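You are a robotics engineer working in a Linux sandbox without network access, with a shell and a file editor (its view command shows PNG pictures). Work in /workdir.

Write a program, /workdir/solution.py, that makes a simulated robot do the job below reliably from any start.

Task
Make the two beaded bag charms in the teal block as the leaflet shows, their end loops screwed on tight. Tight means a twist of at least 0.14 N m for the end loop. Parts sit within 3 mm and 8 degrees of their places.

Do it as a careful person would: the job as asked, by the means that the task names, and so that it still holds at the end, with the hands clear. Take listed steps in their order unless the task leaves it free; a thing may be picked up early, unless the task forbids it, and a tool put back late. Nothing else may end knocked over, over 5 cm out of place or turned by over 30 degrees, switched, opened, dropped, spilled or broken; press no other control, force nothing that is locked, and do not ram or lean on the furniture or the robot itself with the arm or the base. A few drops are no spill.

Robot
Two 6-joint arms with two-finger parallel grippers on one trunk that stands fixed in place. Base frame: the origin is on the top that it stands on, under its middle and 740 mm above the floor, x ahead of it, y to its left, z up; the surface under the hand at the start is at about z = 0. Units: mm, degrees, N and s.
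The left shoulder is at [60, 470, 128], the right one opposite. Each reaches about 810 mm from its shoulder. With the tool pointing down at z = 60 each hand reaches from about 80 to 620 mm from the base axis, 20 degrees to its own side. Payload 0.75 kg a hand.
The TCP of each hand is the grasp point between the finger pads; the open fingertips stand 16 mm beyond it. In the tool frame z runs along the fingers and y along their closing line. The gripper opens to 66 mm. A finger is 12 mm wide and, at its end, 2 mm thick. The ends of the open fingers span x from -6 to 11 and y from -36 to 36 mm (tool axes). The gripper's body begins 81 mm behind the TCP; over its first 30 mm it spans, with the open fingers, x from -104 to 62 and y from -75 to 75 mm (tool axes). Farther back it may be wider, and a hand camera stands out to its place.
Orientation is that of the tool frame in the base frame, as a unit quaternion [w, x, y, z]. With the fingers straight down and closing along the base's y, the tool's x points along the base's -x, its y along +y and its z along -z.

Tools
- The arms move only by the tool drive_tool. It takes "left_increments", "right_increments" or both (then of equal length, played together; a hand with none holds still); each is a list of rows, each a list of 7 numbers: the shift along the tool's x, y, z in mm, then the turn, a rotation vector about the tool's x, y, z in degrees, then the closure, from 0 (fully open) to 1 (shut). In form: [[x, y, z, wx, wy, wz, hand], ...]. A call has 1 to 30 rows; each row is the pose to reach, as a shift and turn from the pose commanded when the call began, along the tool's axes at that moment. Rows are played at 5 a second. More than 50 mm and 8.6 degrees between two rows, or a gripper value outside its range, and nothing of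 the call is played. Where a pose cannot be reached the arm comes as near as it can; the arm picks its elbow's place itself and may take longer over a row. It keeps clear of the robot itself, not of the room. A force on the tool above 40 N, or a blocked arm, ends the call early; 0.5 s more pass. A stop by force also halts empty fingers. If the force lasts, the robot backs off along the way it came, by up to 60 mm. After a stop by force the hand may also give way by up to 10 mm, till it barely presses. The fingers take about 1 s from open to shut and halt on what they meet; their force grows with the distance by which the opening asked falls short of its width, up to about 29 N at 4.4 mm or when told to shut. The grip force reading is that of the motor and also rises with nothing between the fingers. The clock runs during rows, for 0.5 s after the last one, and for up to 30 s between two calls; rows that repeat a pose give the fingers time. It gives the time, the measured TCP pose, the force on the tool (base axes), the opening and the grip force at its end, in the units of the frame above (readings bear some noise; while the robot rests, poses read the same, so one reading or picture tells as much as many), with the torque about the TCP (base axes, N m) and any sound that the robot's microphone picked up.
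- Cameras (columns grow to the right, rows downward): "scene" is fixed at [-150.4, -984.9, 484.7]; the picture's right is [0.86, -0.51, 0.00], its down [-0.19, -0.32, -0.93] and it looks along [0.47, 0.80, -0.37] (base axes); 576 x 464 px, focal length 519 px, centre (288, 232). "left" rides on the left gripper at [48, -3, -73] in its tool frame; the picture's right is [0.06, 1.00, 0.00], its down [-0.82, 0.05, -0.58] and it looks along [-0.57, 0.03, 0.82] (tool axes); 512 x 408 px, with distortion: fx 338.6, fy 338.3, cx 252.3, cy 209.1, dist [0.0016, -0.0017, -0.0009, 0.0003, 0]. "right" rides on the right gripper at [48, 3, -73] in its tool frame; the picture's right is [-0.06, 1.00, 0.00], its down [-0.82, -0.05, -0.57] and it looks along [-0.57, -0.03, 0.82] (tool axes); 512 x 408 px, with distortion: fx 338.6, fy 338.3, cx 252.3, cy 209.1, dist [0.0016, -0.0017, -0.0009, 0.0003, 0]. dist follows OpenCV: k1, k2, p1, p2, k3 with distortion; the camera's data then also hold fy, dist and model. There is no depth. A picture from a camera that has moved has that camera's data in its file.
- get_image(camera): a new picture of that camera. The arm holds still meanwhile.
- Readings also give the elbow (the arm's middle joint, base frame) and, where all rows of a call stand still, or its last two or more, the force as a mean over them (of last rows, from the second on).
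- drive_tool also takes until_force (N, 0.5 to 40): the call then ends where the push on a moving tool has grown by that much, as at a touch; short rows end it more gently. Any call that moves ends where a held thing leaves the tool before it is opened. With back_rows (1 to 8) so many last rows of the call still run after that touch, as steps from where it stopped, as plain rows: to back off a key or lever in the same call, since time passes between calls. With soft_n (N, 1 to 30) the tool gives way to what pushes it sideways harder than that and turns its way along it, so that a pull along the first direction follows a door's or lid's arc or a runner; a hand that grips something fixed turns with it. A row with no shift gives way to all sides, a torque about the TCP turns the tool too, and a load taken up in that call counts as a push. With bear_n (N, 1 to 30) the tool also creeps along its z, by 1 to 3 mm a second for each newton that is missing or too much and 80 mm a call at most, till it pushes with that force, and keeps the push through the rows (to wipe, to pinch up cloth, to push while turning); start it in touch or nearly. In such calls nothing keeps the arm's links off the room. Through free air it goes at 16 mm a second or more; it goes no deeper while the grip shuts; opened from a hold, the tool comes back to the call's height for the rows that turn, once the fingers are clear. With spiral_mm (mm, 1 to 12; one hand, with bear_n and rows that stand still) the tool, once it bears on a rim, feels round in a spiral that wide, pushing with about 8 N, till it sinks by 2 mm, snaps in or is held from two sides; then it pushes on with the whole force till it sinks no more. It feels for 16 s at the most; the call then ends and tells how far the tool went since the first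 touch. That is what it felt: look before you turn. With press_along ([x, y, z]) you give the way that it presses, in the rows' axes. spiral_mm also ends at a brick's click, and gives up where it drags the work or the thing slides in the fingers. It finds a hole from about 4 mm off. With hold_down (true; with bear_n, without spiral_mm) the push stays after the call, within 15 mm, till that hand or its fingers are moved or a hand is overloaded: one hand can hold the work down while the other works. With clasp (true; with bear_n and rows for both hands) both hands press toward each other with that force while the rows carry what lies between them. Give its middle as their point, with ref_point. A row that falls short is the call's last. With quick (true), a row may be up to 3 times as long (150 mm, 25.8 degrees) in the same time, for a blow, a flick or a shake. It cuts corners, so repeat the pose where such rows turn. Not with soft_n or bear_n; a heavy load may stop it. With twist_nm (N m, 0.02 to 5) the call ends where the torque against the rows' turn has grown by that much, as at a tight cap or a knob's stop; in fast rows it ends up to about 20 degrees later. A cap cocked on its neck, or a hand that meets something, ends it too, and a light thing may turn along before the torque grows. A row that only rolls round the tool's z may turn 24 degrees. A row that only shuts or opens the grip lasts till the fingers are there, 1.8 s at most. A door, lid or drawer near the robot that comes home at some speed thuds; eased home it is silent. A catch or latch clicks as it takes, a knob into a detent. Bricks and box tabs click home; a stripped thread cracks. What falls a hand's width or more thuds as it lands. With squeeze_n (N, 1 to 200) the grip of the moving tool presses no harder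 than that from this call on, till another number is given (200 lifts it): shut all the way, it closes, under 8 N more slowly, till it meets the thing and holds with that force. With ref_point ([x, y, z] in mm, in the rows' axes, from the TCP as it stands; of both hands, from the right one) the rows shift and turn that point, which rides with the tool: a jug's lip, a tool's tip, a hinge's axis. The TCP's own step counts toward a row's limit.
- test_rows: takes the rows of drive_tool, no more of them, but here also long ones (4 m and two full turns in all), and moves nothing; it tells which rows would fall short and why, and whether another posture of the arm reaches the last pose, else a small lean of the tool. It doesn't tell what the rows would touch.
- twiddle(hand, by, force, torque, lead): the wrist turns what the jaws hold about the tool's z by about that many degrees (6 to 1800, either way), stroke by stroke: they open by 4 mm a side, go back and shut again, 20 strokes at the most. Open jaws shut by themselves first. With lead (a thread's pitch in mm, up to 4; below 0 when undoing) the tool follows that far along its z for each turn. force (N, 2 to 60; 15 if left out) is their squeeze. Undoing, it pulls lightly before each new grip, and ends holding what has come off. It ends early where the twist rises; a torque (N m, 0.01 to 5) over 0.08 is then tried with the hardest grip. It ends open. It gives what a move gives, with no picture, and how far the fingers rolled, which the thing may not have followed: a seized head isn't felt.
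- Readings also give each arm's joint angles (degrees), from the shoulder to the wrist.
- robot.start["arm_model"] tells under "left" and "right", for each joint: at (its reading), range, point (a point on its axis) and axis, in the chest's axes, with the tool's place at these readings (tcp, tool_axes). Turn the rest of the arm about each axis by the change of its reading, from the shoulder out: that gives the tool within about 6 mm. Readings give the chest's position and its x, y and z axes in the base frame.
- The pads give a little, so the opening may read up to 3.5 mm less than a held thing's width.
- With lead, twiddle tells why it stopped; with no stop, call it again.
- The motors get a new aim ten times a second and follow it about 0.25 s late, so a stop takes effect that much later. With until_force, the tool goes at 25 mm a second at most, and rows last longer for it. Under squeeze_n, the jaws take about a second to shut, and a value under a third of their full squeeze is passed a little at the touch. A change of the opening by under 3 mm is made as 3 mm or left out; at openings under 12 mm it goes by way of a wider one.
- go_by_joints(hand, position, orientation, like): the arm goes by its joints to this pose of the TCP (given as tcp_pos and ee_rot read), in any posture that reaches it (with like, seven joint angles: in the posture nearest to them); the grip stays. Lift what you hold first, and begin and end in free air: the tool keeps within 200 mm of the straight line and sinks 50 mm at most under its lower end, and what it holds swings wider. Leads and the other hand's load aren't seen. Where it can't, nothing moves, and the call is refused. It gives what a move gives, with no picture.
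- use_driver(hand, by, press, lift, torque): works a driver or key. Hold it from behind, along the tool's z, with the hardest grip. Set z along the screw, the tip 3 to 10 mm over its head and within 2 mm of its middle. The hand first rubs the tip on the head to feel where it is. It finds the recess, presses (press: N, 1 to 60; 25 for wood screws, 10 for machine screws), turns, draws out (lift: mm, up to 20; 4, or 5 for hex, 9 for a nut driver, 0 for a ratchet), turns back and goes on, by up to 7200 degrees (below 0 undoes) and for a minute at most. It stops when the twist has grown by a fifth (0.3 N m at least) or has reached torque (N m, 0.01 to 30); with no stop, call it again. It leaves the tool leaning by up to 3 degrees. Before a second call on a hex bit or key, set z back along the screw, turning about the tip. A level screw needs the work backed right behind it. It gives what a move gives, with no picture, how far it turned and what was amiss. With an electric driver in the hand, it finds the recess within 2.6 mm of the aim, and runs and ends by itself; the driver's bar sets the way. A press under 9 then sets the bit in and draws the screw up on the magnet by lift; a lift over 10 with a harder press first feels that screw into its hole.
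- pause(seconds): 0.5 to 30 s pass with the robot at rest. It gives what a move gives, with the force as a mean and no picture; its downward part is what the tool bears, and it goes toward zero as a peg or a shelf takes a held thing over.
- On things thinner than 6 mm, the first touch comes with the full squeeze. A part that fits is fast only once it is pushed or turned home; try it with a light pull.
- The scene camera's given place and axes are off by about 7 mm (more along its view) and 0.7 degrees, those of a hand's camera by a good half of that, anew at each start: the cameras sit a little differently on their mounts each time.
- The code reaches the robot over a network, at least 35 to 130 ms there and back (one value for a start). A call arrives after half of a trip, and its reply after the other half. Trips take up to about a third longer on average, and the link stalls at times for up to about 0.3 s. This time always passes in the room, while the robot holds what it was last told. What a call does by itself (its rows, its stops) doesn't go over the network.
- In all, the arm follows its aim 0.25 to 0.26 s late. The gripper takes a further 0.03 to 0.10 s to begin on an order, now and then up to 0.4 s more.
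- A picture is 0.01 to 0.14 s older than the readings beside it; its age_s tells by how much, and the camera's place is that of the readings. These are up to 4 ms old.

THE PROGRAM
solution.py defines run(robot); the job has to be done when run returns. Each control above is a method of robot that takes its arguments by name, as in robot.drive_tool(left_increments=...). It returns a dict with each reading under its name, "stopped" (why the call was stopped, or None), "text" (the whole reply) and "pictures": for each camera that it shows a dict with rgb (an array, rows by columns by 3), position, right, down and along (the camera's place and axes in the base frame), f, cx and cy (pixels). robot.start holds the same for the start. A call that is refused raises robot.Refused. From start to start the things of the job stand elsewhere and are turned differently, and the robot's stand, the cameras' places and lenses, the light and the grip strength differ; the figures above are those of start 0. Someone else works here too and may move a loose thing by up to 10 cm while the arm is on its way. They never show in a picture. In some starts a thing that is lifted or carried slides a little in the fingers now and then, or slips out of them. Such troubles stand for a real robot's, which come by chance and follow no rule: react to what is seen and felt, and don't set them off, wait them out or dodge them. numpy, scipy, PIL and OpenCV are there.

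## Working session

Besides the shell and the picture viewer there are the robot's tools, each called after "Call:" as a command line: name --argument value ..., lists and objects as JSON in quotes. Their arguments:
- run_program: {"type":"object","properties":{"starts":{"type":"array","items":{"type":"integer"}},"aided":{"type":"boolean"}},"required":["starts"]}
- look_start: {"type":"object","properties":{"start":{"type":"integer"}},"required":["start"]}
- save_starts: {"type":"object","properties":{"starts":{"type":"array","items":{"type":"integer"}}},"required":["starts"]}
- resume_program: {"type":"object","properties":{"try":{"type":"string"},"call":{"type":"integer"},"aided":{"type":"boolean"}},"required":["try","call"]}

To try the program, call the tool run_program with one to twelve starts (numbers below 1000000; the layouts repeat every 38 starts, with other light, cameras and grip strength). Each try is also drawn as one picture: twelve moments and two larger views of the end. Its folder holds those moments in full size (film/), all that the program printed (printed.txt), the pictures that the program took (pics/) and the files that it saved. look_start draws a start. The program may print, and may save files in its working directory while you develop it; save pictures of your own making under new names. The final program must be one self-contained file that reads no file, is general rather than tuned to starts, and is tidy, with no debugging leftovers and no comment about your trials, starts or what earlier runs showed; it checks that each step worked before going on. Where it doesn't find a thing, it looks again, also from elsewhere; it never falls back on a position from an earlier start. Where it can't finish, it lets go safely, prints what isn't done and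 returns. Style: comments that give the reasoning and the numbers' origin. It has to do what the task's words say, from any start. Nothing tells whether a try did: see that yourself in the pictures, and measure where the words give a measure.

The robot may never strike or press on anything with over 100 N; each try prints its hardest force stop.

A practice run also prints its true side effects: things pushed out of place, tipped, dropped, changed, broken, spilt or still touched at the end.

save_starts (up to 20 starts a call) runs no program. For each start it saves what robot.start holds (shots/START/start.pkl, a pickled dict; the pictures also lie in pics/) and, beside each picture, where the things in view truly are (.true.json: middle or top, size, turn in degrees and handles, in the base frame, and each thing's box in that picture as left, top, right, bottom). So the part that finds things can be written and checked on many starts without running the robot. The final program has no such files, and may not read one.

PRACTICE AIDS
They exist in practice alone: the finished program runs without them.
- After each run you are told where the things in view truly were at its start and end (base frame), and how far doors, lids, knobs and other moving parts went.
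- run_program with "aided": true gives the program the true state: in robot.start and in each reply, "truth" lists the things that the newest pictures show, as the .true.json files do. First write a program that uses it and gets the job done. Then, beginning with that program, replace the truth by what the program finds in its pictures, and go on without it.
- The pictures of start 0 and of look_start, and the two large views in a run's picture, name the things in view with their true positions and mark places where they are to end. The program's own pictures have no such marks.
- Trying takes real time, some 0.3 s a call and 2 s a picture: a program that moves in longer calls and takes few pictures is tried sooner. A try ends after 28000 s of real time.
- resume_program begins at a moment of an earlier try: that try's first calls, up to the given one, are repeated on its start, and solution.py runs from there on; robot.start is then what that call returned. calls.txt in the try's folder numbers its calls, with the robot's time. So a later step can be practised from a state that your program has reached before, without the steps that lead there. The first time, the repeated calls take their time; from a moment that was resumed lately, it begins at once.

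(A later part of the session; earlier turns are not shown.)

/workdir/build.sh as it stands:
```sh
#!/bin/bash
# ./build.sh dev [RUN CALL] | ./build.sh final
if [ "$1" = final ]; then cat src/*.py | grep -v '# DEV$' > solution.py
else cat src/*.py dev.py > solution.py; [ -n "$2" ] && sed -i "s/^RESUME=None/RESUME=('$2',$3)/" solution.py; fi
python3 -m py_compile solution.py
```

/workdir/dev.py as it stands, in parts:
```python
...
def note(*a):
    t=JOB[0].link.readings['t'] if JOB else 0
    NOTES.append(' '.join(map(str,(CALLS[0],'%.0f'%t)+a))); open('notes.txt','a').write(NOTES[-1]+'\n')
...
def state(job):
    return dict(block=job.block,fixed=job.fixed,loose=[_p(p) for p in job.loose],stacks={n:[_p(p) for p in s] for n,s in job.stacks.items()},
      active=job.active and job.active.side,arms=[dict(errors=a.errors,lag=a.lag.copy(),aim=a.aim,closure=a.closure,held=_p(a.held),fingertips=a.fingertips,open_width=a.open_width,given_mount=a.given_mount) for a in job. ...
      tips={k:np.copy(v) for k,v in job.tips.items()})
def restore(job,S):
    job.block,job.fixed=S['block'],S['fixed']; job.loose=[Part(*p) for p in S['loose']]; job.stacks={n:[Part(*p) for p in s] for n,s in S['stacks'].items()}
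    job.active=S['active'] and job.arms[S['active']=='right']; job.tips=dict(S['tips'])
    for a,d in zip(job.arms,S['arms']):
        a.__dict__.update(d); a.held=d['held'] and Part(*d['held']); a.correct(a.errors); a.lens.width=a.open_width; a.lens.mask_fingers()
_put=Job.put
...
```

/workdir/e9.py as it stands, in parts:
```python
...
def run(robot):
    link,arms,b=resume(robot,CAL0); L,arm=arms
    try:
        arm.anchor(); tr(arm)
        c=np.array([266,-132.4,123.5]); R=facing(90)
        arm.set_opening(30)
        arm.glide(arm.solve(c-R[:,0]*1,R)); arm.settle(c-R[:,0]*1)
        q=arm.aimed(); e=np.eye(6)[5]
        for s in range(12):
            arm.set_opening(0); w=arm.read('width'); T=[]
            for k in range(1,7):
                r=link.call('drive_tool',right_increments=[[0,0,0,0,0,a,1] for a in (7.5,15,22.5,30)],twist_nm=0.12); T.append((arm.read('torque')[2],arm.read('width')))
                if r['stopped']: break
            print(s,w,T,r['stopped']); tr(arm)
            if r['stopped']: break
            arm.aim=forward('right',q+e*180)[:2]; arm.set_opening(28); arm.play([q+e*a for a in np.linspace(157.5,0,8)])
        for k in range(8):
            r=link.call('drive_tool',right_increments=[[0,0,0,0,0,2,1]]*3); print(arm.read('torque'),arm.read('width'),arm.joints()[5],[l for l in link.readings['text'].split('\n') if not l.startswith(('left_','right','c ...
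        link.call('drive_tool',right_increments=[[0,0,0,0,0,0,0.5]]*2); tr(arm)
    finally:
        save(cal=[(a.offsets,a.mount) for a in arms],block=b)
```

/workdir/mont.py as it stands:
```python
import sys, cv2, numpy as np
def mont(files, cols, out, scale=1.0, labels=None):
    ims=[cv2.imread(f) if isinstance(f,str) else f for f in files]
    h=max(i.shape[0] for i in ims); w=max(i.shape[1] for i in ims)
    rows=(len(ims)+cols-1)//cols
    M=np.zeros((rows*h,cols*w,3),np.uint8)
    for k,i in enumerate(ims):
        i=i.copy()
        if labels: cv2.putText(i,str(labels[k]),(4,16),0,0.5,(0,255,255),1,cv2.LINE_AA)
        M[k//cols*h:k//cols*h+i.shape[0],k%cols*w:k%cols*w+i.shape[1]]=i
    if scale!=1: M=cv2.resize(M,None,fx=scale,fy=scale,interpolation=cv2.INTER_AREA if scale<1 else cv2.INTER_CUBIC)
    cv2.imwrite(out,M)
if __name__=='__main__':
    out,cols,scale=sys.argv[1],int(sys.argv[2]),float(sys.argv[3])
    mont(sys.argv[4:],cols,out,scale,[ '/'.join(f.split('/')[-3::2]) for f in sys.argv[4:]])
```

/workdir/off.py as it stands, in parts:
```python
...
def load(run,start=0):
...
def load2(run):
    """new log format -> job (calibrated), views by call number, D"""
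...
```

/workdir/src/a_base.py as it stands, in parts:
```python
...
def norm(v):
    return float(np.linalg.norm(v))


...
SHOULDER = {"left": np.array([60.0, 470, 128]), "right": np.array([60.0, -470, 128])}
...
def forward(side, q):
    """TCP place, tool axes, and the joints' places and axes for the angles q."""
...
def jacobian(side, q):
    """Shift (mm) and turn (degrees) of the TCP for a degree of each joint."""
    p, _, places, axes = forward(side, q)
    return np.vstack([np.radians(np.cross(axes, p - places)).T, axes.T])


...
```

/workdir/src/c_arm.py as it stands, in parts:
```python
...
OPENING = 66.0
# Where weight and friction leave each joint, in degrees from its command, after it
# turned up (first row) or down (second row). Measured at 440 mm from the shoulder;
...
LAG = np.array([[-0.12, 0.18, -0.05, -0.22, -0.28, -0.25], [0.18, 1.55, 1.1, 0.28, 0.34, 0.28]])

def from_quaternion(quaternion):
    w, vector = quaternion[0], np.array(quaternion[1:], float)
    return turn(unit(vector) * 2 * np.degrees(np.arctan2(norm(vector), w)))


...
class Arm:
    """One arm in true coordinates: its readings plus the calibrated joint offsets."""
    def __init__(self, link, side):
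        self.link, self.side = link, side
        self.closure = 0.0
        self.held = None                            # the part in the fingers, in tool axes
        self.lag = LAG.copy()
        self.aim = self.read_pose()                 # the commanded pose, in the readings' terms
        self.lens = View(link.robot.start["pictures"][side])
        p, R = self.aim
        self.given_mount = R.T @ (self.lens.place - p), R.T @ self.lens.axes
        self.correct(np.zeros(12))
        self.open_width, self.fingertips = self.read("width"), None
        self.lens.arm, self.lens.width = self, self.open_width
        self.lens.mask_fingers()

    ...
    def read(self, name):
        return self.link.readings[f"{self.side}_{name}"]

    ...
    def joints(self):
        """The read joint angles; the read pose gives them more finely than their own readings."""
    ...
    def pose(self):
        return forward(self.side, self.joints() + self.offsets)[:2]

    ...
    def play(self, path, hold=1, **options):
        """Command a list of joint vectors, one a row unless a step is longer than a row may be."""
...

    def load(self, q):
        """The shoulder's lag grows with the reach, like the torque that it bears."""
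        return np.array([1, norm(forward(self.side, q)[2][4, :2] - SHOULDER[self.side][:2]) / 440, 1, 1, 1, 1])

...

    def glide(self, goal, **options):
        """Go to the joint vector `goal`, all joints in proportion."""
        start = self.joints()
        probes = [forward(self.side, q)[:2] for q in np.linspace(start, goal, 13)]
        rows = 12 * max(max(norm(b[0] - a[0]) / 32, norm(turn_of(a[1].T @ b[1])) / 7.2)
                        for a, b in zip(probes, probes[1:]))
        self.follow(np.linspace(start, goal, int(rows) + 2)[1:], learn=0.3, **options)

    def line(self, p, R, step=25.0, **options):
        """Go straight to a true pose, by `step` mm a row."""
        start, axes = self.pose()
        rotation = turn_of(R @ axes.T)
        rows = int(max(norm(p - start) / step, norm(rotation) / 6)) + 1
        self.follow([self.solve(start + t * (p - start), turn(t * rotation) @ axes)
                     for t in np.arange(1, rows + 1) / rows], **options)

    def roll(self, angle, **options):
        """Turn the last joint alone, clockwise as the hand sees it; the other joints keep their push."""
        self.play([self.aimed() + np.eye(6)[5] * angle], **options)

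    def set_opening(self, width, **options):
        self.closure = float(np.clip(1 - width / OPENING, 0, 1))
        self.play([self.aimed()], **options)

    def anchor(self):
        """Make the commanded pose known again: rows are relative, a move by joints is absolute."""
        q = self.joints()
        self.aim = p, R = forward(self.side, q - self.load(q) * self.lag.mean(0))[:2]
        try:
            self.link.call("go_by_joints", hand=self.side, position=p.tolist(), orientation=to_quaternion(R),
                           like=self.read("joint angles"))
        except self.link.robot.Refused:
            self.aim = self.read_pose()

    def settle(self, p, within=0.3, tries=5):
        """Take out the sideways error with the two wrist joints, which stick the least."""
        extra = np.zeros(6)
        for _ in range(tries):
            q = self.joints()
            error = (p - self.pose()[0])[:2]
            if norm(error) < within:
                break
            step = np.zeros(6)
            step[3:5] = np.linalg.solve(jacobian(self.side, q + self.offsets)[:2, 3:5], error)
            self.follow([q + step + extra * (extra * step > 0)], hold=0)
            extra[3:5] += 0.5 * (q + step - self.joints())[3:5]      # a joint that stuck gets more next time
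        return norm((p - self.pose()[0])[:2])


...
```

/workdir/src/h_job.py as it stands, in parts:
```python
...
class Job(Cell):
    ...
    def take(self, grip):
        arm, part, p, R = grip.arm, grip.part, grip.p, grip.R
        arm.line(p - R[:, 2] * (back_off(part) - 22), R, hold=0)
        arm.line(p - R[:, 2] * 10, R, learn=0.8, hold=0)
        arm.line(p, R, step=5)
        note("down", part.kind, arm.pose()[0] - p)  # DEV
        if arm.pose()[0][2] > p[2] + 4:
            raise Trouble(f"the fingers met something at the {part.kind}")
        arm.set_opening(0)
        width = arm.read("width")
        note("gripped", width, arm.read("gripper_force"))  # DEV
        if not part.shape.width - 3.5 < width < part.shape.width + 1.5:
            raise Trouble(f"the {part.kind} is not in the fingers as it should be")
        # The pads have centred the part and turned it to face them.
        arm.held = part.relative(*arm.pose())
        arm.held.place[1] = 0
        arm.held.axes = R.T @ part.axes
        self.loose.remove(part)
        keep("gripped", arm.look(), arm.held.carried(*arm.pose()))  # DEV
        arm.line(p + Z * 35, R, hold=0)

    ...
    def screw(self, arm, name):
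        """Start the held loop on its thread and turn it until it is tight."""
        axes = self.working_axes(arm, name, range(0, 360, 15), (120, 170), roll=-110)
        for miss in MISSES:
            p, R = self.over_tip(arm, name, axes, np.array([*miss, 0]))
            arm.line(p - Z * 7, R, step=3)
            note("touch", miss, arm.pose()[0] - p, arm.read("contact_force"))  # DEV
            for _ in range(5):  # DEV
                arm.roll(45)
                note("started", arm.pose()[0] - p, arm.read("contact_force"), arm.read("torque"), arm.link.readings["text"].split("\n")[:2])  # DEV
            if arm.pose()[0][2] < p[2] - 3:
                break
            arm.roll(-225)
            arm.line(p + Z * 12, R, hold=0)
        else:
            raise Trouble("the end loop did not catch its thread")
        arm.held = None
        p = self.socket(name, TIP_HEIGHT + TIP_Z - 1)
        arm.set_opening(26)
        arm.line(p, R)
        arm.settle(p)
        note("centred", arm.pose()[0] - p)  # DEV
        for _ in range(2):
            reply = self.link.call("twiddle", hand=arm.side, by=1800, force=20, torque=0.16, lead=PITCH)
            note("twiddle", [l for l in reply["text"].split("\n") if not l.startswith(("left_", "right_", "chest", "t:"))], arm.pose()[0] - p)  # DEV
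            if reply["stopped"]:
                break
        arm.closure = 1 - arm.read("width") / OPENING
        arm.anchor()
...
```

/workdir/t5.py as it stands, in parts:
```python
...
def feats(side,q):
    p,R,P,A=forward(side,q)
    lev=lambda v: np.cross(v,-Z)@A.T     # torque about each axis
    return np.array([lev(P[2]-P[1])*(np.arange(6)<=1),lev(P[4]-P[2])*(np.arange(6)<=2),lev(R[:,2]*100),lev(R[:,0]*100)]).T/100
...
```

Call:
run_program --starts '[0,5,11]'

```text
start 0: the program ran to its end; ended at 715 s after 329 calls; force stops 0; side effects: none; picture: runs/020_start0/film.png
truly, at the start (base frame, mm): charm bar middle [219.0, 107.0, 49.0], turned -88.0 degrees; round bead middle [173.0, -36.0, 9.0], turned -100.0 degrees; long bead middle [278.0, 166.0, 10.0], turned -123.0 degrees; flat bead middle [361.0, -310.0, 5.0], turned -46.0 degrees; faceted bead middle [369.0, -97.0, 8.0], turned -19.0 degrees; charm bar middle [392.0, -177.0, 49.0], turned -47.0 degrees; faceted bead middle [277.0, -346.0, 8.0], turned 76.0 degrees; flat bead middle [164.0, 125.0, 5.0], turned -96.0 degrees; round bead middle [223.0, 203.0, 9.0], turned -134.0 degrees; long bead middle [85.0, -139.0, 10.0], turned -104.0 degrees; end loop middle [340.0, -186.0, 8.0], turned -139.0 degrees; end loop middle [242.0, -265.0, 8.0], turned -22.0 degrees; leaflet middle [543.0, -41.0, 133.0], turned -95.0 degrees; bead pattern card middle [490.0, -496.0, 133.0], turned -66.0 degrees; round stone middle [270.0, 505.0, 8.0], turned -90.0 degrees
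truly, at the end (base frame, mm): charm bar middle [219.0, 107.0, 49.0], turned -88.0 degrees; round bead middle [173.0, -36.0, 9.0], turned -100.0 degrees; long bead middle [278.0, 166.0, 10.0], turned -123.0 degrees; flat bead middle [361.0, -310.0, 5.0], turned -46.0 degrees; faceted bead middle [369.0, -97.0, 8.0], turned -19.0 degrees; charm bar middle [392.0, -177.0, 49.0], turned -47.0 degrees; faceted bead middle [277.0, -346.0, 8.0], turned 76.0 degrees; round bead middle [223.0, 203.0, 9.0], turned -134.0 degrees; flat bead middle [178.0, -278.0, 5.0], turned -102.0 degrees; long bead middle [85.0, -139.0, 10.0], turned -104.0 degrees; end loop middle [340.0, -186.0, 8.0], turned -139.0 degrees; end loop middle [242.0, -265.0, 8.0], turned -22.0 degrees; round stone middle [270.0, 505.0, 8.0], turned -90.0 degrees; bead pattern card middle [490.0, -496.0, 133.0], turned -66.0 degrees

start 5: the program ran to its end; ended at 724 s after 329 calls; force stops 0; side effects: none; picture: runs/020_start5/film.png
truly, at the start (base frame, mm): charm bar middle [480.0, 148.0, 49.0], turned -124.0 degrees; round bead middle [237.0, 51.0, 9.0], turned -51.0 degrees; flat bead middle [452.0, -332.0, 5.0], turned -150.0 degrees; long bead middle [171.0, -16.0, 10.0], turned 167.0 degrees; flat bead middle [212.0, -112.0, 5.0], turned 15.0 degrees; faceted bead middle [545.0, 321.0, 8.0], turned 80.0 degrees; charm bar middle [303.0, -188.0, 49.0], turned -85.0 degrees; faceted bead middle [407.0, -165.0, 8.0], turned 122.0 degrees; flat bead middle [286.0, 15.0, 5.0], turned -118.0 degrees; round bead middle [337.0, 158.0, 9.0], turned 74.0 degrees; flat bead middle [234.0, -261.0, 5.0], turned 91.0 degrees; long bead middle [274.0, -244.0, 10.0], turned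 -12.0 degrees; end loop middle [142.0, 47.0, 8.0], turned 1.0 degrees; end loop middle [119.0, -226.0, 8.0], turned 39.0 degrees; leaflet middle [645.0, 11.0, 133.0], turned -92.0 degrees; bead pattern card middle [664.0, -325.0, 133.0], turned -90.0 degrees
truly, at the end (base frame, mm): charm bar middle [480.0, 148.0, 49.0], turned -124.0 degrees; round bead middle [237.0, 51.0, 9.0], turned -51.0 degrees; flat bead middle [452.0, -332.0, 5.0], turned -150.0 degrees; long bead middle [171.0, -16.0, 10.0], turned 167.0 degrees; flat bead middle [212.0, -112.0, 5.0], turned 15.0 degrees; faceted bead middle [545.0, 321.0, 8.0], turned 80.0 degrees; charm bar middle [303.0, -188.0, 49.0], turned -85.0 degrees; faceted bead middle [407.0, -165.0, 8.0], turned 122.0 degrees; flat bead middle [286.0, 15.0, 5.0], turned -118.0 degrees; round bead middle [337.0, 158.0, 9.0], turned 74.0 degrees; flat bead middle [234.0, -261.0, 5.0], turned 91.0 degrees; long bead middle [274.0, -244.0, 10.0], turned -12.0 degrees; end loop middle [142.0, 47.0, 8.0], turned 1.0 degrees; end loop middle [119.0, -226.0, 8.0], turned 39.0 degrees; round stone middle [370.0, 605.0, 8.0], turned -90.0 degrees; sign post middle [403.0, -733.0, 103.0], turned 90.0 degrees

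start 11: the program ran to its end; ended at 717 s after 329 calls; force stops 0; side effects: none; picture: runs/020_start11/film.png
truly, at the start (base frame, mm): charm bar middle [350.0, 247.0, 49.0], turned -132.0 degrees; round bead middle [318.0, 308.0, 9.0], turned 79.0 degrees; flat bead middle [3.0, -119.0, 5.0], turned -5.0 degrees; long bead middle [205.0, 314.0, 10.0], turned 158.0 degrees; flat bead middle [345.0, 25.0, 5.0], turned -142.0 degrees; faceted bead middle [397.0, 205.0, 8.0], turned -89.0 degrees; charm bar middle [328.0, -112.0, 49.0], turned -49.0 degrees; faceted bead middle [266.0, -102.0, 8.0], turned 41.0 degrees; flat bead middle [78.0, 64.0, 5.0], turned -93.0 degrees; round bead middle [339.0, 93.0, 9.0], turned -154.0 degrees; flat bead middle [410.0, -56.0, 5.0], turned 34.0 degrees; long bead middle [387.0, 21.0, 10.0], turned 27.0 degrees; end loop middle [175.0, 140.0, 8.0], turned 174.0 degrees; end loop middle [107.0, 10.0, 8.0], turned -57.0 degrees; leaflet middle [554.0, 139.0, 133.0], turned -90.0 degrees; bead pattern card middle [496.0, -298.0, 133.0], turned -53.0 degrees
truly, at the end (base frame, mm): charm bar middle [350.0, 247.0, 49.0], turned -132.0 degrees; round bead middle [318.0, 308.0, 9.0], turned 79.0 degrees; flat bead middle [3.0, -119.0, 5.0], turned -5.0 degrees; long bead middle [205.0, 314.0, 10.0], turned 158.0 degrees; flat bead middle [345.0, 25.0, 5.0], turned -142.0 degrees; faceted bead middle [397.0, 205.0, 8.0], turned -89.0 degrees; charm bar middle [328.0, -112.0, 49.0], turned -49.0 degrees; faceted bead middle [266.0, -102.0, 8.0], turned 41.0 degrees; flat bead middle [78.0, 64.0, 5.0], turned -93.0 degrees; round bead middle [339.0, 93.0, 9.0], turned -154.0 degrees; flat bead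 middle [410.0, -56.0, 5.0], turned 34.0 degrees; long bead middle [387.0, 21.0, 10.0], turned 27.0 degrees; end loop middle [175.0, 140.0, 8.0], turned 174.0 degrees; end loop middle [107.0, 10.0, 8.0], turned -57.0 degrees; bead pattern card middle [496.0, -298.0, 133.0], turned -53.0 degrees; round stone middle [270.0, 655.0, 8.0], turned -90.0 degrees
```

```bash
cd /workdir && cat > t6.py <<'E'
from off import *
from t5 import feats
np.set_printoptions(precision=3,suppress=True)
DATA={(s,side):[r for r in pickle.load(open(f'runs/020_start{s}/lag.pkl','rb')) if r[0]==side] for s in(0,5,11) for side in SHOULDER}
cols={0:[],1:[0,1,2,3],2:[1,2,3],3:[2,3],4:[2,3],5:[3]}
for j in range(6):
    print('joint',j)
    for key,U in DATA.items():
        G=np.array([feats(r[0],r[1])[j][cols[j]] for r in U]).reshape(len(U),-1); d=np.array([r[2][j] for r in U]); y=np.array([r[4][j]-r[1][j] for r in U]); sp=np.array([r[3]==2 for r in U])
        n=G.shape[1]
        def m(x): g=G@x[4:]; return x[0]+g-d*(x[1]+x[2]*np.abs(g)+x[3]*sp)
        f=least_squares(lambda x:np.r_[m(x)-y,x[0]*3,.01*x],np.r_[0,.2,0,0,np.ones(n)*.2],loss='soft_l1',f_scale=.05); e=m(f.x)-y
        cr=np.array([(r[5][j]-r[4][j])*r[2][j] for r in U if r[5] is not None])
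        print('  ',key,f.x,'sd %.3f'%e.std(),'creep %.3f'%cr.mean())
E
python3 t6.py
```

```text
joint 0
   (0, 'left') [-0.017  0.137  0.     0.014] sd 0.136 creep 0.025
   (0, 'right') [-0.009  0.125  0.    -0.004] sd 0.160 creep 0.026
   (5, 'left') [-0.002  0.126  0.     0.006] sd 0.123 creep 0.003
   (5, 'right') [-0.02   0.17  -0.    -0.048] sd 0.125 creep 0.014
   (11, 'left') [0.025 0.146 0.    0.023] sd 0.139 creep 0.021
   (11, 'right') [-0.007  0.146  0.    -0.049] sd 0.153 creep 0.025
joint 1
   (0, 'left') [0.    0.128 0.569 0.003 0.316 0.208 0.181 0.004] sd 0.147 creep 0.033
   (0, 'right') [-0.009  0.169  0.581  0.028  0.308  0.191  0.16   0.007] sd 0.169 creep 0.040
   (5, 'left') [-0.     0.204  0.522 -0.021  0.296  0.223  0.249  0.032] sd 0.114 creep 0.045
   (5, 'right') [-0.     0.074  0.61   0.002  0.279  0.21   0.079  0.028] sd 0.120 creep 0.036
   (11, 'left') [0.001 0.114 0.634 0.038 0.294 0.204 0.117 0.001] sd 0.153 creep 0.035
   (11, 'right') [-0.     0.114  0.618  0.012  0.274  0.209  0.073  0.06 ] sd 0.144 creep 0.049
joint 2
   (0, 'left') [-0.     0.687 -0.695  0.004  0.132 -0.106 -0.03 ] sd 0.193 creep 0.066
   (0, 'right') [-0.001  0.677 -0.4   -0.011  0.145 -0.028 -0.076] sd 0.292 creep 0.083
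   (5, 'left') [-0.001 -1.216  4.8   -0.031  0.114  0.027  0.005] sd 0.138 creep 0.055
   (5, 'right') [ 0.     0.224  0.434 -0.033  0.154  0.113 -0.013] sd 0.164 creep 0.082
   (11, 'left') [-0.     0.297  0.094  0.05   0.142  0.197 -0.02 ] sd 0.215 creep 0.076
   (11, 'right') [-0.     0.287  0.18   0.031  0.143 -0.055 -0.088] sd 0.193 creep 0.067
joint 3
   (0, 'left') [ 0.062  0.144  0.651  0.063  0.22  -0.013] sd 0.110 creep 0.027
   (0, 'right') [-0.023  0.181 -0.035  0.064  0.491 -0.046] sd 0.117 creep 0.005
   (5, 'left') [ 0.022  0.128  0.433 -0.021  0.445 -0.019] sd 0.124 creep 0.016
   (5, 'right') [ 0.01   0.211 -0.201 -0.019  0.422 -0.041] sd 0.117 creep 0.012
   (11, 'left') [ 0.034  0.116  0.482  0.04   0.537 -0.023] sd 0.117 creep 0.027
   (11, 'right') [-0.024  0.176 -0.101  0.014  0.63  -0.029] sd 0.110 creep 0.032
joint 4
   (0, 'left') [ 0.041  0.136  0.01   0.039  0.431 -0.008] sd 0.148 creep 0.018
   (0, 'right') [ 0.028  0.274 -1.752 -0.023  0.178 -0.026] sd 0.179 creep 0.038
   (5, 'left') [ 0.047  0.195  0.381  0.059  0.372 -0.045] sd 0.127 creep 0.047
   (5, 'right') [-0.021  0.205 -1.598  0.003 -0.027 -0.042] sd 0.162 creep 0.025
   (11, 'left') [ 0.021  0.186  0.947 -0.049  0.414 -0.028] sd 0.190 creep 0.023
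   (11, 'right') [ 0.022  0.225 -0.172  0.019  0.279  0.013] sd 0.162 creep 0.045
joint 5
   (0, 'left') [-0.021  0.135  0.     0.024  0.   ] sd 0.183 creep 0.014
   (0, 'right') [0.001 0.133 0.    0.027 0.   ] sd 0.190 creep 0.003
   (5, 'left') [0.026 0.128 0.    0.034 0.   ] sd 0.178 creep -0.002
   (5, 'right') [-0.009  0.119  0.     0.044  0.   ] sd 0.178 creep 0.002
   (11, 'left') [-0.015  0.143  0.     0.032  0.   ] sd 0.187 creep 0.010
   (11, 'right') [-0.018  0.112  0.     0.037  0.   ] sd 0.178 creep 0.031
```

```bash
cd /workdir && cat > t7.py <<'E'
from off import *
np.set_printoptions(precision=2,suppress=True)
U=[r for r in pickle.load(open(f'runs/020_start0/lag.pkl','rb')) if r[0]=='right']
for r in U[:30]: print(r[1].round(),r[2],r[3],r[4]-r[1], None if r[5] is None else r[5]-r[4])
E
python3 t7.py
```

```text
[ 25. -17. 107.  19.  84. -73.] [-1  1 -1 -1 -1  1] 2 [ 0.31 -0.2   1.03 -0.1   0.21  0.15] None
[ 25. -17. 107.  19.  84. -73.] [ 1 -1  1  1  1 -1] 6 [-0.01  1.15 -0.01 -0.35 -0.26 -0.03] None
[ 25. -17. 107.  19.  84. -73.] [-1 -1 -1 -1 -1  1] 6 [ 0.24  1.08  0.94 -0.17  0.19 -0.19] [-0.15 -0.06 -0.09  0.09 -0.02 -0.13]
[ 35. -48. 123.   0. 105. -18.] [ 1 -1 -1  1  1  1] 2 [ 0.46  0.03  0.97 -0.19  0.07  0.46] None
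[ 35. -48. 123.   0. 105. -18.] [-1  1  1 -1 -1 -1] 6 [-0.02 -0.24  0.16  0.13  0.06  0.06] None
[ 35. -48. 123.   0. 105. -18.] [-1  1  1 -1  1  1] 6 [ 0.   -0.1  -0.11  0.2  -0.17  0.1 ] [-0.37 -0.02  0.1   0.1   0.01 -0.34]
[ 17. -26. 113.   0.  94.  13.] [ 1 -1  1  1  1 -1] 2 [-0.14  0.79  0.14 -0.25 -0.12  0.04] None
[ 17. -26. 113.   0.  94.  13.] [-1  1 -1 -1 -1  1] 2 [ 0.22 -0.28  1.11  0.06  0.24 -0.27] None
[ 17. -26. 113.   0.  94.  13.] [-1  1  1  1  1  1] 6 [ 0.29  0.02  0.05 -0.34 -0.08 -0.11] [-0.22  0.01  0.07  0.03  0.03  0.01]
[ 92. -18. 122. -25.  61.  63.] [-1 -1 -1 -1 -1 -1] 6 [0.23 1.04 0.82 0.18 0.5  0.23] None
[ 92. -18. 122. -25.  61.  63.] [1 1 1 1 1 1] 2 [-0.09  0.08 -0.14 -0.14  0.01  0.03] None
[ 92. -18. 122. -25.  61.  63.] [-1  1  1  1  1 -1] 2 [ 0.28 -0.29 -0.04  0.03  0.07  0.15] [-0.01  0.05  0.07 -0.05  0.02  0.14]
[ 56.  21.  78.  -3. 101.  -9.] [ 1 -1 -1 -1 -1  1] 2 [-0.15  1.93  0.6   0.29  0.24 -0.37] None
[ 56.  21.  78.  -3. 101.  -9.] [-1  1  1  1  1 -1] 6 [ 0.16  0.37 -0.27 -0.09  0.    0.2 ] None
[ 56.  21.  78.  -3. 101.  -9.] [-1  1 -1 -1 -1  1] 6 [ 0.07  0.17  1.02  0.31 -0.02 -0.07] [ 0.06  0.05 -0.11 -0.13 -0.    0.06]
[ 76.  36.  42.   0. 102.  59.] [-1 -1 -1 -1 -1  1] 2 [-0.29  2.88 -0.96  0.25  1.07 -0.13] None
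[ 76.  36.  42.   0. 102.  59.] [ 1  1  1  1  1 -1] 2 [ 0.03 -0.19  1.33 -0.29 -0.74  0.08] None
[ 76.  36.  42.   0. 102.  59.] [ 1  1 -1  1 -1  1] 6 [-0.16  0.45  0.88 -0.41  0.25 -0.02] [ 0.01  0.1  -0.21  0.    0.08  0.01]
[65.  7. 86. 17. 95. 66.] [-1  1  1 -1  1 -1] 2 [ 0.19  0.21 -0.24  0.14 -0.02  0.14] None
[65.  7. 86. 17. 95. 66.] [ 1 -1 -1  1 -1  1] 6 [-0.11  1.43  0.91 -0.33  0.27 -0.01] None
[65.  7. 86. 17. 95. 66.] [-1  1 -1  1  1  1] 6 [ 0.07  0.01  1.21 -0.14 -0.39 -0.35] [-0.03  0.05 -0.13 -0.    0.08 -0.  ]
[ 51. -19. 118.   0.  81. 100.] [ 1 -1  1 -1 -1  1] 6 [-0.19  1.03 -0.18  0.17  0.37 -0.14] None
[ 51. -19. 118.   0.  81. 100.] [-1  1 -1  1  1 -1] 2 [ 0.16 -0.11  1.03 -0.13 -0.37  0.11] None
[ 51. -19. 118.   0.  81. 100.] [1 1 1 1 1 1] 6 [-0.04 -0.08  0.26 -0.11 -0.22  0.06] [ 0.01  0.11 -0.04  0.06  0.17  0.  ]
[ 72.   7.  89.  14.  78. 113.] [ 1 -1 -1 -1  1 -1] 6 [-0.29  1.52  0.95 -0.05 -0.08  0.08] None
[ 72.   7.  89.  14.  78. 113.] [-1  1  1  1 -1  1] 6 [ 0.15  0.17 -0.04 -0.32  0.29 -0.21] None
[ 72.   7.  89.  14.  78. 113.] [-1  1 -1  1  1 -1] 2 [ 0.21  0.07  1.21 -0.4  -0.54 -0.  ] [ 0.04  0.17 -0.27  0.    0.33  0.09]
[ -1. -32. 116.  16.  87. 119.] [ 1  1 -1 -1  1 -1] 2 [-0.59 -0.31  1.14  0.36 -0.17 -0.2 ] None
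[ -1. -32. 116.  16.  87. 119.] [-1 -1  1  1 -1  1] 6 [ 0.16  0.78 -0.16 -0.33  0.49  0.09] None
[ -1. -32. 116.  16.  87. 119.] [ 1 -1 -1  1 -1  1] 6 [-0.4   0.58  0.96 -0.12  0.36 -0.45] [ 0.12  0.04 -0.15 -0.1   0.01  0.13]
```

```bash
cd /workdir && cat > t7.py <<'E'
from off import *
from t5 import feats
np.set_printoptions(precision=3,suppress=True)
DATA={(s,side):[r for r in pickle.load(open(f'runs/020_start{s}/lag.pkl','rb')) if r[0]==side] for s in(0,5,11) for side in SHOULDER}
def prep(U):
    return (np.array([feats(r[0],r[1]) for r in U]),np.array([r[2] for r in U]),np.array([r[4]-r[1] for r in U]),np.array([jacobian(r[0],r[1])*np.repeat([1,2.],3)[:,None] for r in U]))
def model(x,F,d):
    g=(F@np.r_[x[0],1,x[1],x[2]])*np.r_[0,x[3:8]]
    return g-d*(x[8:14]+np.r_[0,x[14:16],x[16],x[16],0]*np.abs(g))
x0=np.r_[1.4,.7,0,.2,.15,.5,.4,0,[.14,.13,.3,.16,.2,.13],.58,.3,.3]
def ev(name,e): print(name,'rms xyz',np.sqrt((e[:,:3]**2).mean(0)),'rot',np.sqrt((e[:,3:]**2).mean(0))/2,'p95 xy',np.percentile(np.linalg.norm(e[:,:2],axis=1),95).round(2))
ALL=sum(DATA.values(),[]); F,d,y,J=prep(ALL)
res=lambda x:np.einsum('nij,nj->ni',J,model(x,F,d)-y)
f=least_squares(lambda x:np.r_[res(x).ravel(),(x-x0)*.5],x0,loss='soft_l1'); xg=f.x; print(xg); ev('all',res(xg))
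old=np.array([Arm.load(type('A',(),{'side':r[0]}),r[1])*np.where(r[2]>0,LAG[0],LAG[1]) for r in ALL]); ev('old',np.einsum('nij,nj->ni',J,old-y))
for key,U in DATA.items():
    F,d,y,J=prep(U); ev(key,res(xg))
    f=least_squares(lambda x:np.r_[res(x).ravel(),(x-xg)*3],xg,loss='soft_l1'); ev('   own',res(f.x)); print('   ',f.x.round(2))
F,d,y,J=prep(ALL); e=res(xg); sp=np.array([r[3] for r in ALL]); ev('fast',e[sp==2]); ev('slow',e[sp==6])
q2=np.array([r[1][2] for r in ALL])
for lo,hi in((20,45),(45,70),(70,110),(110,170)): ev((lo,hi),e[(q2>lo)&(q2<=hi)])
E
python3 t7.py
```

```text
[ 1.434  0.499 -0.023  0.2    0.148  0.766  0.501  0.     0.134  0.171  0.304  0.134  0.185  0.141  0.544  0.235  0.133]
all rms xyz [0.693 0.587 0.671] rot [0.142 0.137 0.139] p95 xy 1.68
old rms xyz [0.994 1.004 1.258] rot [0.24  0.216 0.186] p95 xy 2.5
(0, 'left') rms xyz [0.645 0.627 0.631] rot [0.149 0.134 0.136] p95 xy 1.44
   own rms xyz [0.641 0.61  0.611] rot [0.144 0.119 0.135] p95 xy 1.51
    [ 1.45  0.4  -0.04  0.2   0.14  0.71  0.5   0.    0.14  0.14  0.31  0.16  0.15  0.13  0.59  0.26  0.06]
(0, 'right') rms xyz [0.889 0.657 0.735] rot [0.137 0.139 0.134] p95 xy 1.86
   own rms xyz [0.824 0.575 0.659] rot [0.133 0.129 0.136] p95 xy 1.56
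    [ 1.6   0.53 -0.02  0.18  0.17  0.76  0.58 -0.    0.1   0.22  0.34  0.17  0.18  0.13  0.53  0.26  0.16]
(5, 'left') rms xyz [0.584 0.458 0.634] rot [0.129 0.135 0.136] p95 xy 1.29
   own rms xyz [0.518 0.434 0.573] rot [0.134 0.138 0.135] p95 xy 1.17
    [ 1.39  0.44 -0.03  0.2   0.13  0.63  0.48  0.    0.13  0.17  0.29  0.1   0.22  0.14  0.56  0.26  0.11]
(5, 'right') rms xyz [0.618 0.465 0.589] rot [0.15  0.135 0.143] p95 xy 1.45
   own rms xyz [0.615 0.46  0.491] rot [0.145 0.134 0.144] p95 xy 1.43
    [ 1.31  0.58 -0.    0.21  0.15  0.8   0.48  0.    0.13  0.08  0.31  0.14  0.17  0.16  0.6   0.22  0.12]
(11, 'left') rms xyz [0.642 0.611 0.675] rot [0.135 0.137 0.144] p95 xy 1.63
   own rms xyz [0.599 0.569 0.614] rot [0.123 0.14  0.137] p95 xy 1.48
    [ 1.46  0.5  -0.06  0.21  0.14  0.64  0.51  0.    0.17  0.21  0.28  0.12  0.2   0.17  0.49  0.21  0.17]
(11, 'right') rms xyz [0.738 0.665 0.745] rot [0.15  0.144 0.141] p95 xy 1.87
   own rms xyz [0.726 0.643 0.716] rot [0.145 0.144 0.142] p95 xy 1.84
    [ 1.43  0.57 -0.02  0.2   0.15  0.85  0.49  0.    0.13  0.18  0.27  0.13  0.18  0.12  0.53  0.24  0.16]
fast rms xyz [0.845 0.649 0.72 ] rot [0.134 0.144 0.14 ] p95 xy 1.92
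slow rms xyz [0.524 0.526 0.623] rot [0.149 0.131 0.138] p95 xy 1.38
(20, 45) rms xyz [1.359 0.753 1.284] rot [0.166 0.106 0.195] p95 xy 2.65
(45, 70) rms xyz [1.15  0.84  0.847] rot [0.142 0.149 0.149] p95 xy 2.71
(70, 110) rms xyz [0.625 0.565 0.665] rot [0.141 0.136 0.137] p95 xy 1.59
(110, 170) rms xyz [0.567 0.536 0.562] rot [0.141 0.139 0.134] p95 xy 1.42
```

```bash
cd /workdir && python3 - <<'E'
s=open('src/c_arm.py').read()
a=s.index("# Where weight and friction leave"); b=s.index("def from_quaternion")
s=s[:a]+'''# Fitted to 600 approaches in free air, in degrees: how far each joint sags for a mm of
# lever, its friction, and the friction that each degree of sag adds. 0.6 mm is left over.
GIVE = np.array([0, 0.002, 0.00148, 0.0077, 0.005, 0])
FRICTION = np.array([0.134, 0.171, 0.304, 0.134, 0.185, 0.141])
LOAD_FRICTION = np.array([0, 0.544, 0.235, 0.13, 0.13, 0])


'''+s[b:]
s=s.replace("        self.lag = LAG.copy()\n","")
a=s.index("    def load(self, q):"); b=s.index("    def glide")
s=s[:a]+'''    def lag(self, q, way):
        """How far weight and friction leave the joints off their command, after they turned `way` (-1 to 1)."""
        _, R, places, axes = forward(self.side, q)
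        hand = 50 * R[:, 2]
        forearm = hand + places[4] - places[2]
        whole = forearm + 1.43 * (places[2] - places[1])
        sag = GIVE * np.sum(axes * np.cross(Z, [whole, whole, forearm, hand, hand, hand]), 1)
        return sag - way * (FRICTION + LOAD_FRICTION * np.abs(sag))

    def follow(self, path, **options):
        """Take the joints along a path, each commanded past its goal by its lag."""
        commands, before, run = [], self.joints(), np.zeros(6)
        for q in path:
            change = q - before
            run = np.where(run * change < 0, 0, run) + change       # the turn since the last reversal
            commands.append(q - self.lag(q, np.clip(12 * run, -1, 1)))
            before = q
        self.play(commands, **options)

'''+s[b:]
s=s.replace("[1:], learn=0.3, **options)","[1:], **options)").replace("q - self.load(q) * self.lag.mean(0)","q - self.lag(q, 0)")
s=s.replace("def settle(self, p, within=0.3, tries=5):","def settle(self, p, within=0.4, tries=4):")
open('src/c_arm.py','w').write(s)
s=open('src/h_job.py').read()
s=s.replace(", learn=0.8","")
s=s.replace('''        arm.line(meeting + Z * 10, R, step=12, hold=0)
        arm.line(meeting + Z * 3, R, step=4)
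''','''        arm.line(meeting + Z * 12, R, step=12, hold=0)
        arm.line(meeting + Z * 4, R, step=4)
''')
s=s.replace('''            for _ in range(5):  # DEV
                arm.roll(45)
                note("started", arm.pose()[0] - p, arm.read("contact_force"), arm.read("torque"), arm.link.readings["text"].split("\\n")[:2])  # DEV
''','''            arm.roll(225)
            note("started", arm.pose()[0] - p, arm.read("contact_force"), arm.read("torque"))  # DEV
''')
s=s.replace('''        arm.set_opening(26)
        arm.line(p, R)
''','''        arm.set_opening(30)
        arm.roll(-180, hold=0)
        arm.line(p, arm.pose()[1])
''')
open('src/h_job.py','w').write(s)
s=open('dev.py').read()
s=s.replace("lag=a.lag.copy(),","").replace("a.__dict__.update(d);","a.__dict__.update({k:v for k,v in d.items() if k!='lag'});")
open('dev.py','w').write(s)
E
./build.sh dev 017_start0 469
```

```text
(no output)
```

Call:
resume_program --try "017_start0" --call 469 --aided true

```text
start 0: the program ran to its end; ended at 902 s after 117 calls; force stops 0; side effects: none; picture: runs/021_start0/film.png
truly, at the start (base frame, mm): charm bar middle [219.0, 107.0, 49.0], turned -88.0 degrees; round bead middle [173.0, -36.0, 9.0], turned -100.0 degrees; long bead middle [278.0, 166.0, 10.0], turned -123.0 degrees; flat bead middle [361.0, -310.0, 5.0], turned -46.0 degrees; faceted bead middle [369.0, -97.0, 8.0], turned -19.0 degrees; charm bar middle [392.0, -177.0, 49.0], turned -47.0 degrees; faceted bead middle [277.0, -346.0, 8.0], turned 76.0 degrees; flat bead middle [164.0, 125.0, 5.0], turned -96.0 degrees; round bead middle [223.0, 203.0, 9.0], turned -134.0 degrees; long bead middle [85.0, -139.0, 10.0], turned -104.0 degrees; end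 loop middle [340.0, -186.0, 8.0], turned -139.0 degrees; end loop middle [242.0, -265.0, 8.0], turned -22.0 degrees; leaflet middle [543.0, -41.0, 133.0], turned -95.0 degrees; bead pattern card middle [490.0, -496.0, 133.0], turned -66.0 degrees; round stone middle [270.0, 505.0, 8.0], turned -90.0 degrees
truly, at the end (base frame, mm): charm bar middle [260.0, -48.0, 63.0], turned -2.0 degrees; round bead middle [260.0, -48.0, 43.0], turned -121.0 degrees; long bead middle [260.0, -48.0, 71.0], turned -33.0 degrees; flat bead middle [260.0, -132.0, 53.0], turned 1.0 degrees; faceted bead middle [260.0, -49.0, 97.0], turned 0.0 degrees; charm bar middle [260.0, -132.0, 63.0], turned -90.0 degrees; faceted bead middle [259.0, -132.0, 42.0], turned 106.0 degrees; flat bead middle [260.0, -49.0, 85.0], turned -3.0 degrees; round bead middle [260.0, -132.0, 67.0], turned -86.0 degrees; flat bead middle [260.0, -48.0, 56.0], turned -109.0 degrees; end loop middle [260.0, -49.0, 121.0], turned -118.0 degrees; end loop middle [242.0, -265.0, 8.0], turned -22.0 degrees; bead pattern card middle [490.0, -496.0, 133.0], turned -66.0 degrees; leaflet middle [543.0, -41.0, 133.0], turned -95.0 degrees
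FAILED GiveUp('the loop could not be put in its place')
troubles: ['549 856 TROUBLE the fingers met something at the loop', '556 864 TROUBLE the fingers met something at the loop', '563 873 TROUBLE the fingers met something at the loop', '570 882 TROUBLE the fingers met something at the loop', '577 890 TROUBLE the fingers met something at the loop', '584 899 TROUBLE the fingers met something at the loop']
```

```bash
cd /workdir && cut -c1-420 runs/021_start0/notes.txt
```

```text
469 606 == PUT loop left
469 606 fetch loop left right [ 350.1 -195.4    8. ] 312 0 6.0 [368.1  -2.   21. ]
472 612 again loop [ 349.8 -195.     7.9] [-0.3  0.4 -0.1] 90 70 0.91 0.09
475 615 down loop [0.7 0.4 0.2]
476 616 gripped 15.1 29.0
480 620   slid? [-0.7 -0.2  0.6] [-0.2 -2.5  1.7] 0.66
480 620 held loop [ 3.8  0.  13. ] [-0.4 -0.1  0.2] [-0.  -0.3  1.3] 0.61
482 622 set down [ 0.   0.1 -0.5]
484 626 fetch loop left left [364.8   0.2   8. ] 146 -40 13.9 [364.6   7.6  17.2]
488 639 again loop [363.9  -3.9   8. ] [-1.  -4.1 -0. ] 91 54 0.79 0.06
491 642 down loop [-1.1 -0.3 -0.1]
492 643 gripped 14.2 30.0
498 652   slid? [-0.1  0.2 -0.9] [ 0.3 -3.   0.7] 0.77
498 652 held loop [ 4.   0.  13.3] [-0.1  0.2 -0.9] [ 0.3 -3.   0.7] 0.56
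500 654 set down [-0.4 -0.9  1.1]
502 656 fetch loop left right [364.5  -0.9   6. ] 2 0 6.3 None
506 668 again loop [365.6   1.5   6. ] [ 1.1  2.5 -0. ] 0 40 0.68 0.06
509 671 down loop [0.7 0.6 0.3]
510 672 gripped 14.2 29.0
516 681   slid? [-0.3 -0.  -0.6] [-0.1  0.7  0.6] 0.62
516 681 held loop [ 1.9  0.  10.7] [-0.6 -0.  -0.1] [-0.1  0.4  0.3] 0.59
516 681 rod [ 1.  -0.1  0. ] 7.0 0.81
519 684 over [-0.8  1.8  3.5] [ 0.1 -0.3  3.2]
520 686 touch (0, 0) [-0.3  0.9 -5.8] [-0.2, 1.1, 8.0]
522 690 started [-0.2  1.3 -6.1] [0.0, -0.1, 6.9] [-0.13, 0.2, 0.03]
527 700 centred [ 0.3  0.1 -0.7]
528 762 twiddle ['fingers rolled: 599.0', 'strokes: 7'] [ 0.5  2.1 -3.9]
529 830 twiddle ['fingers rolled: 540.0', 'strokes: 4'] [ 0.4 -3.6 -0.3]
532 834 twist [0.23, -0.04, 0.01] 14.2 148.61594134982207
533 835 twist [0.07, 0.09, 0.0] 14.2 150.75370621454542
534 836 twist [0.22, -0.03, 0.05] 14.2 152.5509446752607
535 837 twist [0.18, 0.02, 0.01] 14.2 154.58442224605835
536 838 twist [0.17, 0.01, 0.07] 14.2 156.3971798154913
537 840 twist [-0.02, 0.09, 0.03] 14.2 158.63037646377478
538 841 twist [0.04, 0.03, 0.04] 14.2 160.5902305687913
539 842 twist [0.14, 0.05, 0.03] 14.2 162.65578690967695
542 844 placed loop [  2.4 -15.8   2. ] 4 0.4
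542 844 == PUT loop right
542 844 fetch loop right right [ 244.8 -255.7    8. ] -108 -40 9.9 [ 196.7 -228.6   17.2]
546 851 again loop [ 246.9 -254.7    8. ] [ 2.1  1.  -0. ] 90 63 0.93 0.08
549 856 down loop [ 2.1 -0.5 27.1]
549 856 TROUBLE the fingers met something at the loop
551 858 fetch loop right right [ 246.9 -254.7    8. ] -111 -40 9.4 [ 196.7 -228.6   17.2]
553 860 again loop [ 246.7 -254.8    8. ] [-0.2 -0.2  0. ] 90 58 0.96 0.08
556 864 down loop [ 1.4 -0.2 26.9]
556 864 TROUBLE the fingers met something at the loop
558 867 fetch loop right right [ 246.7 -254.8    8. ] -111 -40 9.4 [ 196.7 -228.6   17.2]
560 868 again loop [ 246.7 -254.8    8. ] [0.1 0.  0. ] 90 62 0.97 0.08
563 873 down loop [ 2.3 -0.8 27.1]
563 873 TROUBLE the fingers met something at the loop
565 876 fetch loop right right [ 246.7 -254.8    8. ] -111 -40 9.4 [ 196.7 -228.6   17.1]
567 877 again loop [ 246.6 -254.5    8. ] [-0.1  0.3 -0. ] 90 63 0.95 0.08
570 882 down loop [ 1.9 -0.8 27.2]
570 882 TROUBLE the fingers met something at the loop
572 884 fetch loop right right [ 246.6 -254.5    8. ] -111 -40 9.5 [ 196.7 -228.6   17.1]
574 886 again loop [ 246.8 -254.8    8. ] [ 0.2 -0.3  0. ] 90 60 0.96 0.08
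577 890 down loop [ 3.2 -0.  26.2]
577 890 TROUBLE the fingers met something at the loop
579 893 fetch loop right right [ 246.8 -254.8    8. ] -111 -40 9.4 [ 196.7 -228.6   17.1]
581 894 again loop [ 246.6 -254.7    8. ] [-0.2  0.1 -0. ] 90 63 0.92 0.08
584 899 down loop [ 3.  -0.6 28.3]
584 899 TROUBLE the fingers met something at the loop
586 902 Traceback (most recent call last):
  File "solution.py", line 1701, in run
    try: job.make_charms(); print('done',CALLS[0])
         ~~~~~~~~~~~~~~~^^
  File "solution.py", line 1646, in make_charms
    self.put(kind, name)
    ~~~~~~~~^^^^^^^^^^^^
  File "solution.py", line 1685, in _put2
    STATES[CALLS[0]]=state(self); note('== PUT',kind,name); _put(self,kind,name)
                                                            ~~~~^^^^^^^^^^^^^^^^
  File "solution.py", line 1639, in put
    raise GiveUp(f"the {kind} could not be put in its place")
<run_path>.GiveUp: the loop could not be put in its place
```

```bash
cd /workdir && cat > t1.py <<'E'
from off import *
job,V,D=load2('021_start0')
for c,n,r,aim in D['trace']:
    if c in (528,529,549,548): print(c,n,{k:v for k,v in r.items() if not k.startswith(('left','chest'))})
    if 529<c<542: print(c,r['right_tcp_pos'],r['right_torque'],r['right_contact_force'],r['right_width'],r.get('sound'))
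for c in (516,542): print([ (t['name'],t['centre'],t['yaw'],t['tilt']) for t in V[c].truth if t['centre'][2]>50 and t['centre'][1]>-80])
E
python3 t1.py; grep -n -i "sound\|crack" runs/021_start0/calls.txt | head; cat runs/021_start0/printed.txt | cut -c1-300
```

```text
528 twiddle {'stopped': None, 't': 762.5, 'right_tcp_pos': [261.9, -45.3, 122.7], 'right_ee_rot': [0.025, 0.652, 0.758, 0.001], 'right_contact_force': [1.1, 2.3, -0.2], 'right_mean force': [1.5, 3.23, 1.26], 'right_torque': [-0.1, 0.12, -0.03], 'right_width': 44.4, 'right_gripper_force': 0.1, 'right_joint angles': [65.8, 24.3, 0.0, 76.2, -2.8, 80.2, 147.7], 'right_elbow': [132.9, -308.1, 376.9], 'fingers rolled': 599.0, 'strokes': 7}
529 twiddle {'stopped': None, 't': 830.1, 'right_tcp_pos': [261.9, -51.0, 126.3], 'right_ee_rot': [0.023, 0.65, 0.76, 0.001], 'right_contact_force': [2.7, 6.0, 0.5], 'right_mean force': [2.43, 5.33, 0.57], 'right_torque': [-0.01, 0.08, -0.02], 'right_width': 65.8, 'right_gripper_force': 0.1, 'right_joint angles': [65.4, 23.0, 0.0, 77.5, -2.5, 80.0, 146.8], 'right_elbow': [132.1, -313.0, 381.0], 'fingers rolled': 540.0, 'strokes': 4}
530 [261.9, -51.0, 126.4] [0.01, 0.1, 0.01] [1.0, 3.0, -0.7] 65.8 None
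531 [262.0, -51.1, 126.5] [0.03, 0.08, 0.01] [1.0, 1.8, -0.8] 14.2 None
532 [261.8, -51.1, 126.6] [0.23, -0.04, 0.01] [-1.6, -3.1, 0.5] 14.2 None
533 [261.7, -51.1, 126.6] [0.07, 0.09, 0.0] [0.4, 1.2, -0.8] 14.2 None
534 [261.5, -51.1, 126.7] [0.22, -0.03, 0.05] [-1.4, -3.5, -1.2] 14.2 None
535 [261.4, -51.0, 126.8] [0.18, 0.02, 0.01] [-1.8, -2.9, -0.4] 14.2 None
536 [261.1, -50.9, 126.8] [0.17, 0.01, 0.07] [-2.2, -2.9, -1.3] 14.2 None
537 [260.9, -50.9, 126.8] [-0.02, 0.09, 0.03] [1.1, 3.7, 0.1] 14.2 None
538 [260.7, -50.8, 126.9] [0.04, 0.03, 0.04] [-1.5, -1.2, -0.1] 14.2 None
539 [260.6, -50.7, 126.9] [0.14, 0.05, 0.03] [-1.5, -2.7, -0.4] 14.2 None
540 [260.7, -50.7, 127.0] [0.01, 0.07, 0.03] [-1.9, -0.5, -1.3] 28.4 None
541 [260.6, -51.1, 157.9] [0.14, -0.11, -0.03] [0.3, -0.7, -4.9] 28.4 None
548 drive_tool {'stopped': None, 't': 853.5, 'right_tcp_pos': [237.5, -269.6, 47.6], 'right_ee_rot': [-0.206, 0.751, 0.564, 0.275], 'right_contact_force': [2.2, 0.2, 2.6], 'right_torque': [0.07, 0.07, 0.15], 'right_width': 33.3, 'right_gripper_force': 0.1, 'right_joint angles': [28.4, -16.6, 0.0, 157.4, 74.2, 28.6, 70.0], 'right_elbow': [34.9, -483.9, 433.0], "right joints allow a turn about the tool's z of": [0.0, -240.0]}
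549 drive_tool {'stopped': None, 't': 855.9, 'right_tcp_pos': [238.9, -263.5, 39.8], 'right_ee_rot': [-0.206, 0.751, 0.564, 0.275], 'right_contact_force': [2.0, 0.3, 2.3], 'right_torque': [0.06, 0.07, 0.16], 'right_width': 33.3, 'right_gripper_force': 0.1, 'right_joint angles': [30.0, -13.7, 0.0, 157.3, 80.2, 26.9, 64.8], 'right_elbow': [48.9, -476.9, 434.2], "right joints allow a turn about the tool's z of": [0.0, -240.0]}
[('charm bar', [260.0, -48.0, 63.0], 0.0, 0), ('long bead', [260.0, -49.0, 71.0], -28.0, 0), ('faceted bead', [260.0, -48.0, 98.0], 0.0, 0), ('flat bead', [260.0, -48.0, 86.0], 2.0, 0), ('flat bead', [259.0, -48.0, 57.0], -105.0, 0), ('end loop', [258.0, -47.0, 167.0], 157.0, 0), ('leaflet', [543.0, -41.0, 133.0], -95.0, 0)]
[('charm bar', [260.0, -48.0, 63.0], -2.0, 0), ('long bead', [260.0, -48.0, 71.0], -33.0, 0), ('faceted bead', [260.0, -49.0, 97.0], 0.0, 0), ('flat bead', [260.0, -49.0, 85.0], -3.0, 0), ('flat bead', [260.0, -48.0, 56.0], -109.0, 0), ('end loop', [260.0, -49.0, 121.0], -118.0, 0), ('leaflet', [543.0, -41.0, 133.0], -95.0, 0)]
FAILED GiveUp('the loop could not be put in its place')
troubles: ['549 856 TROUBLE the fingers met something at the loop', '556 864 TROUBLE the fingers met something at the loop', '563 873 TROUBLE the fingers met something at the loop', '570 882 TROUBLE the fingers met something at the loop', '577 890 TROUBLE the fingers met something at the loop', '584
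```

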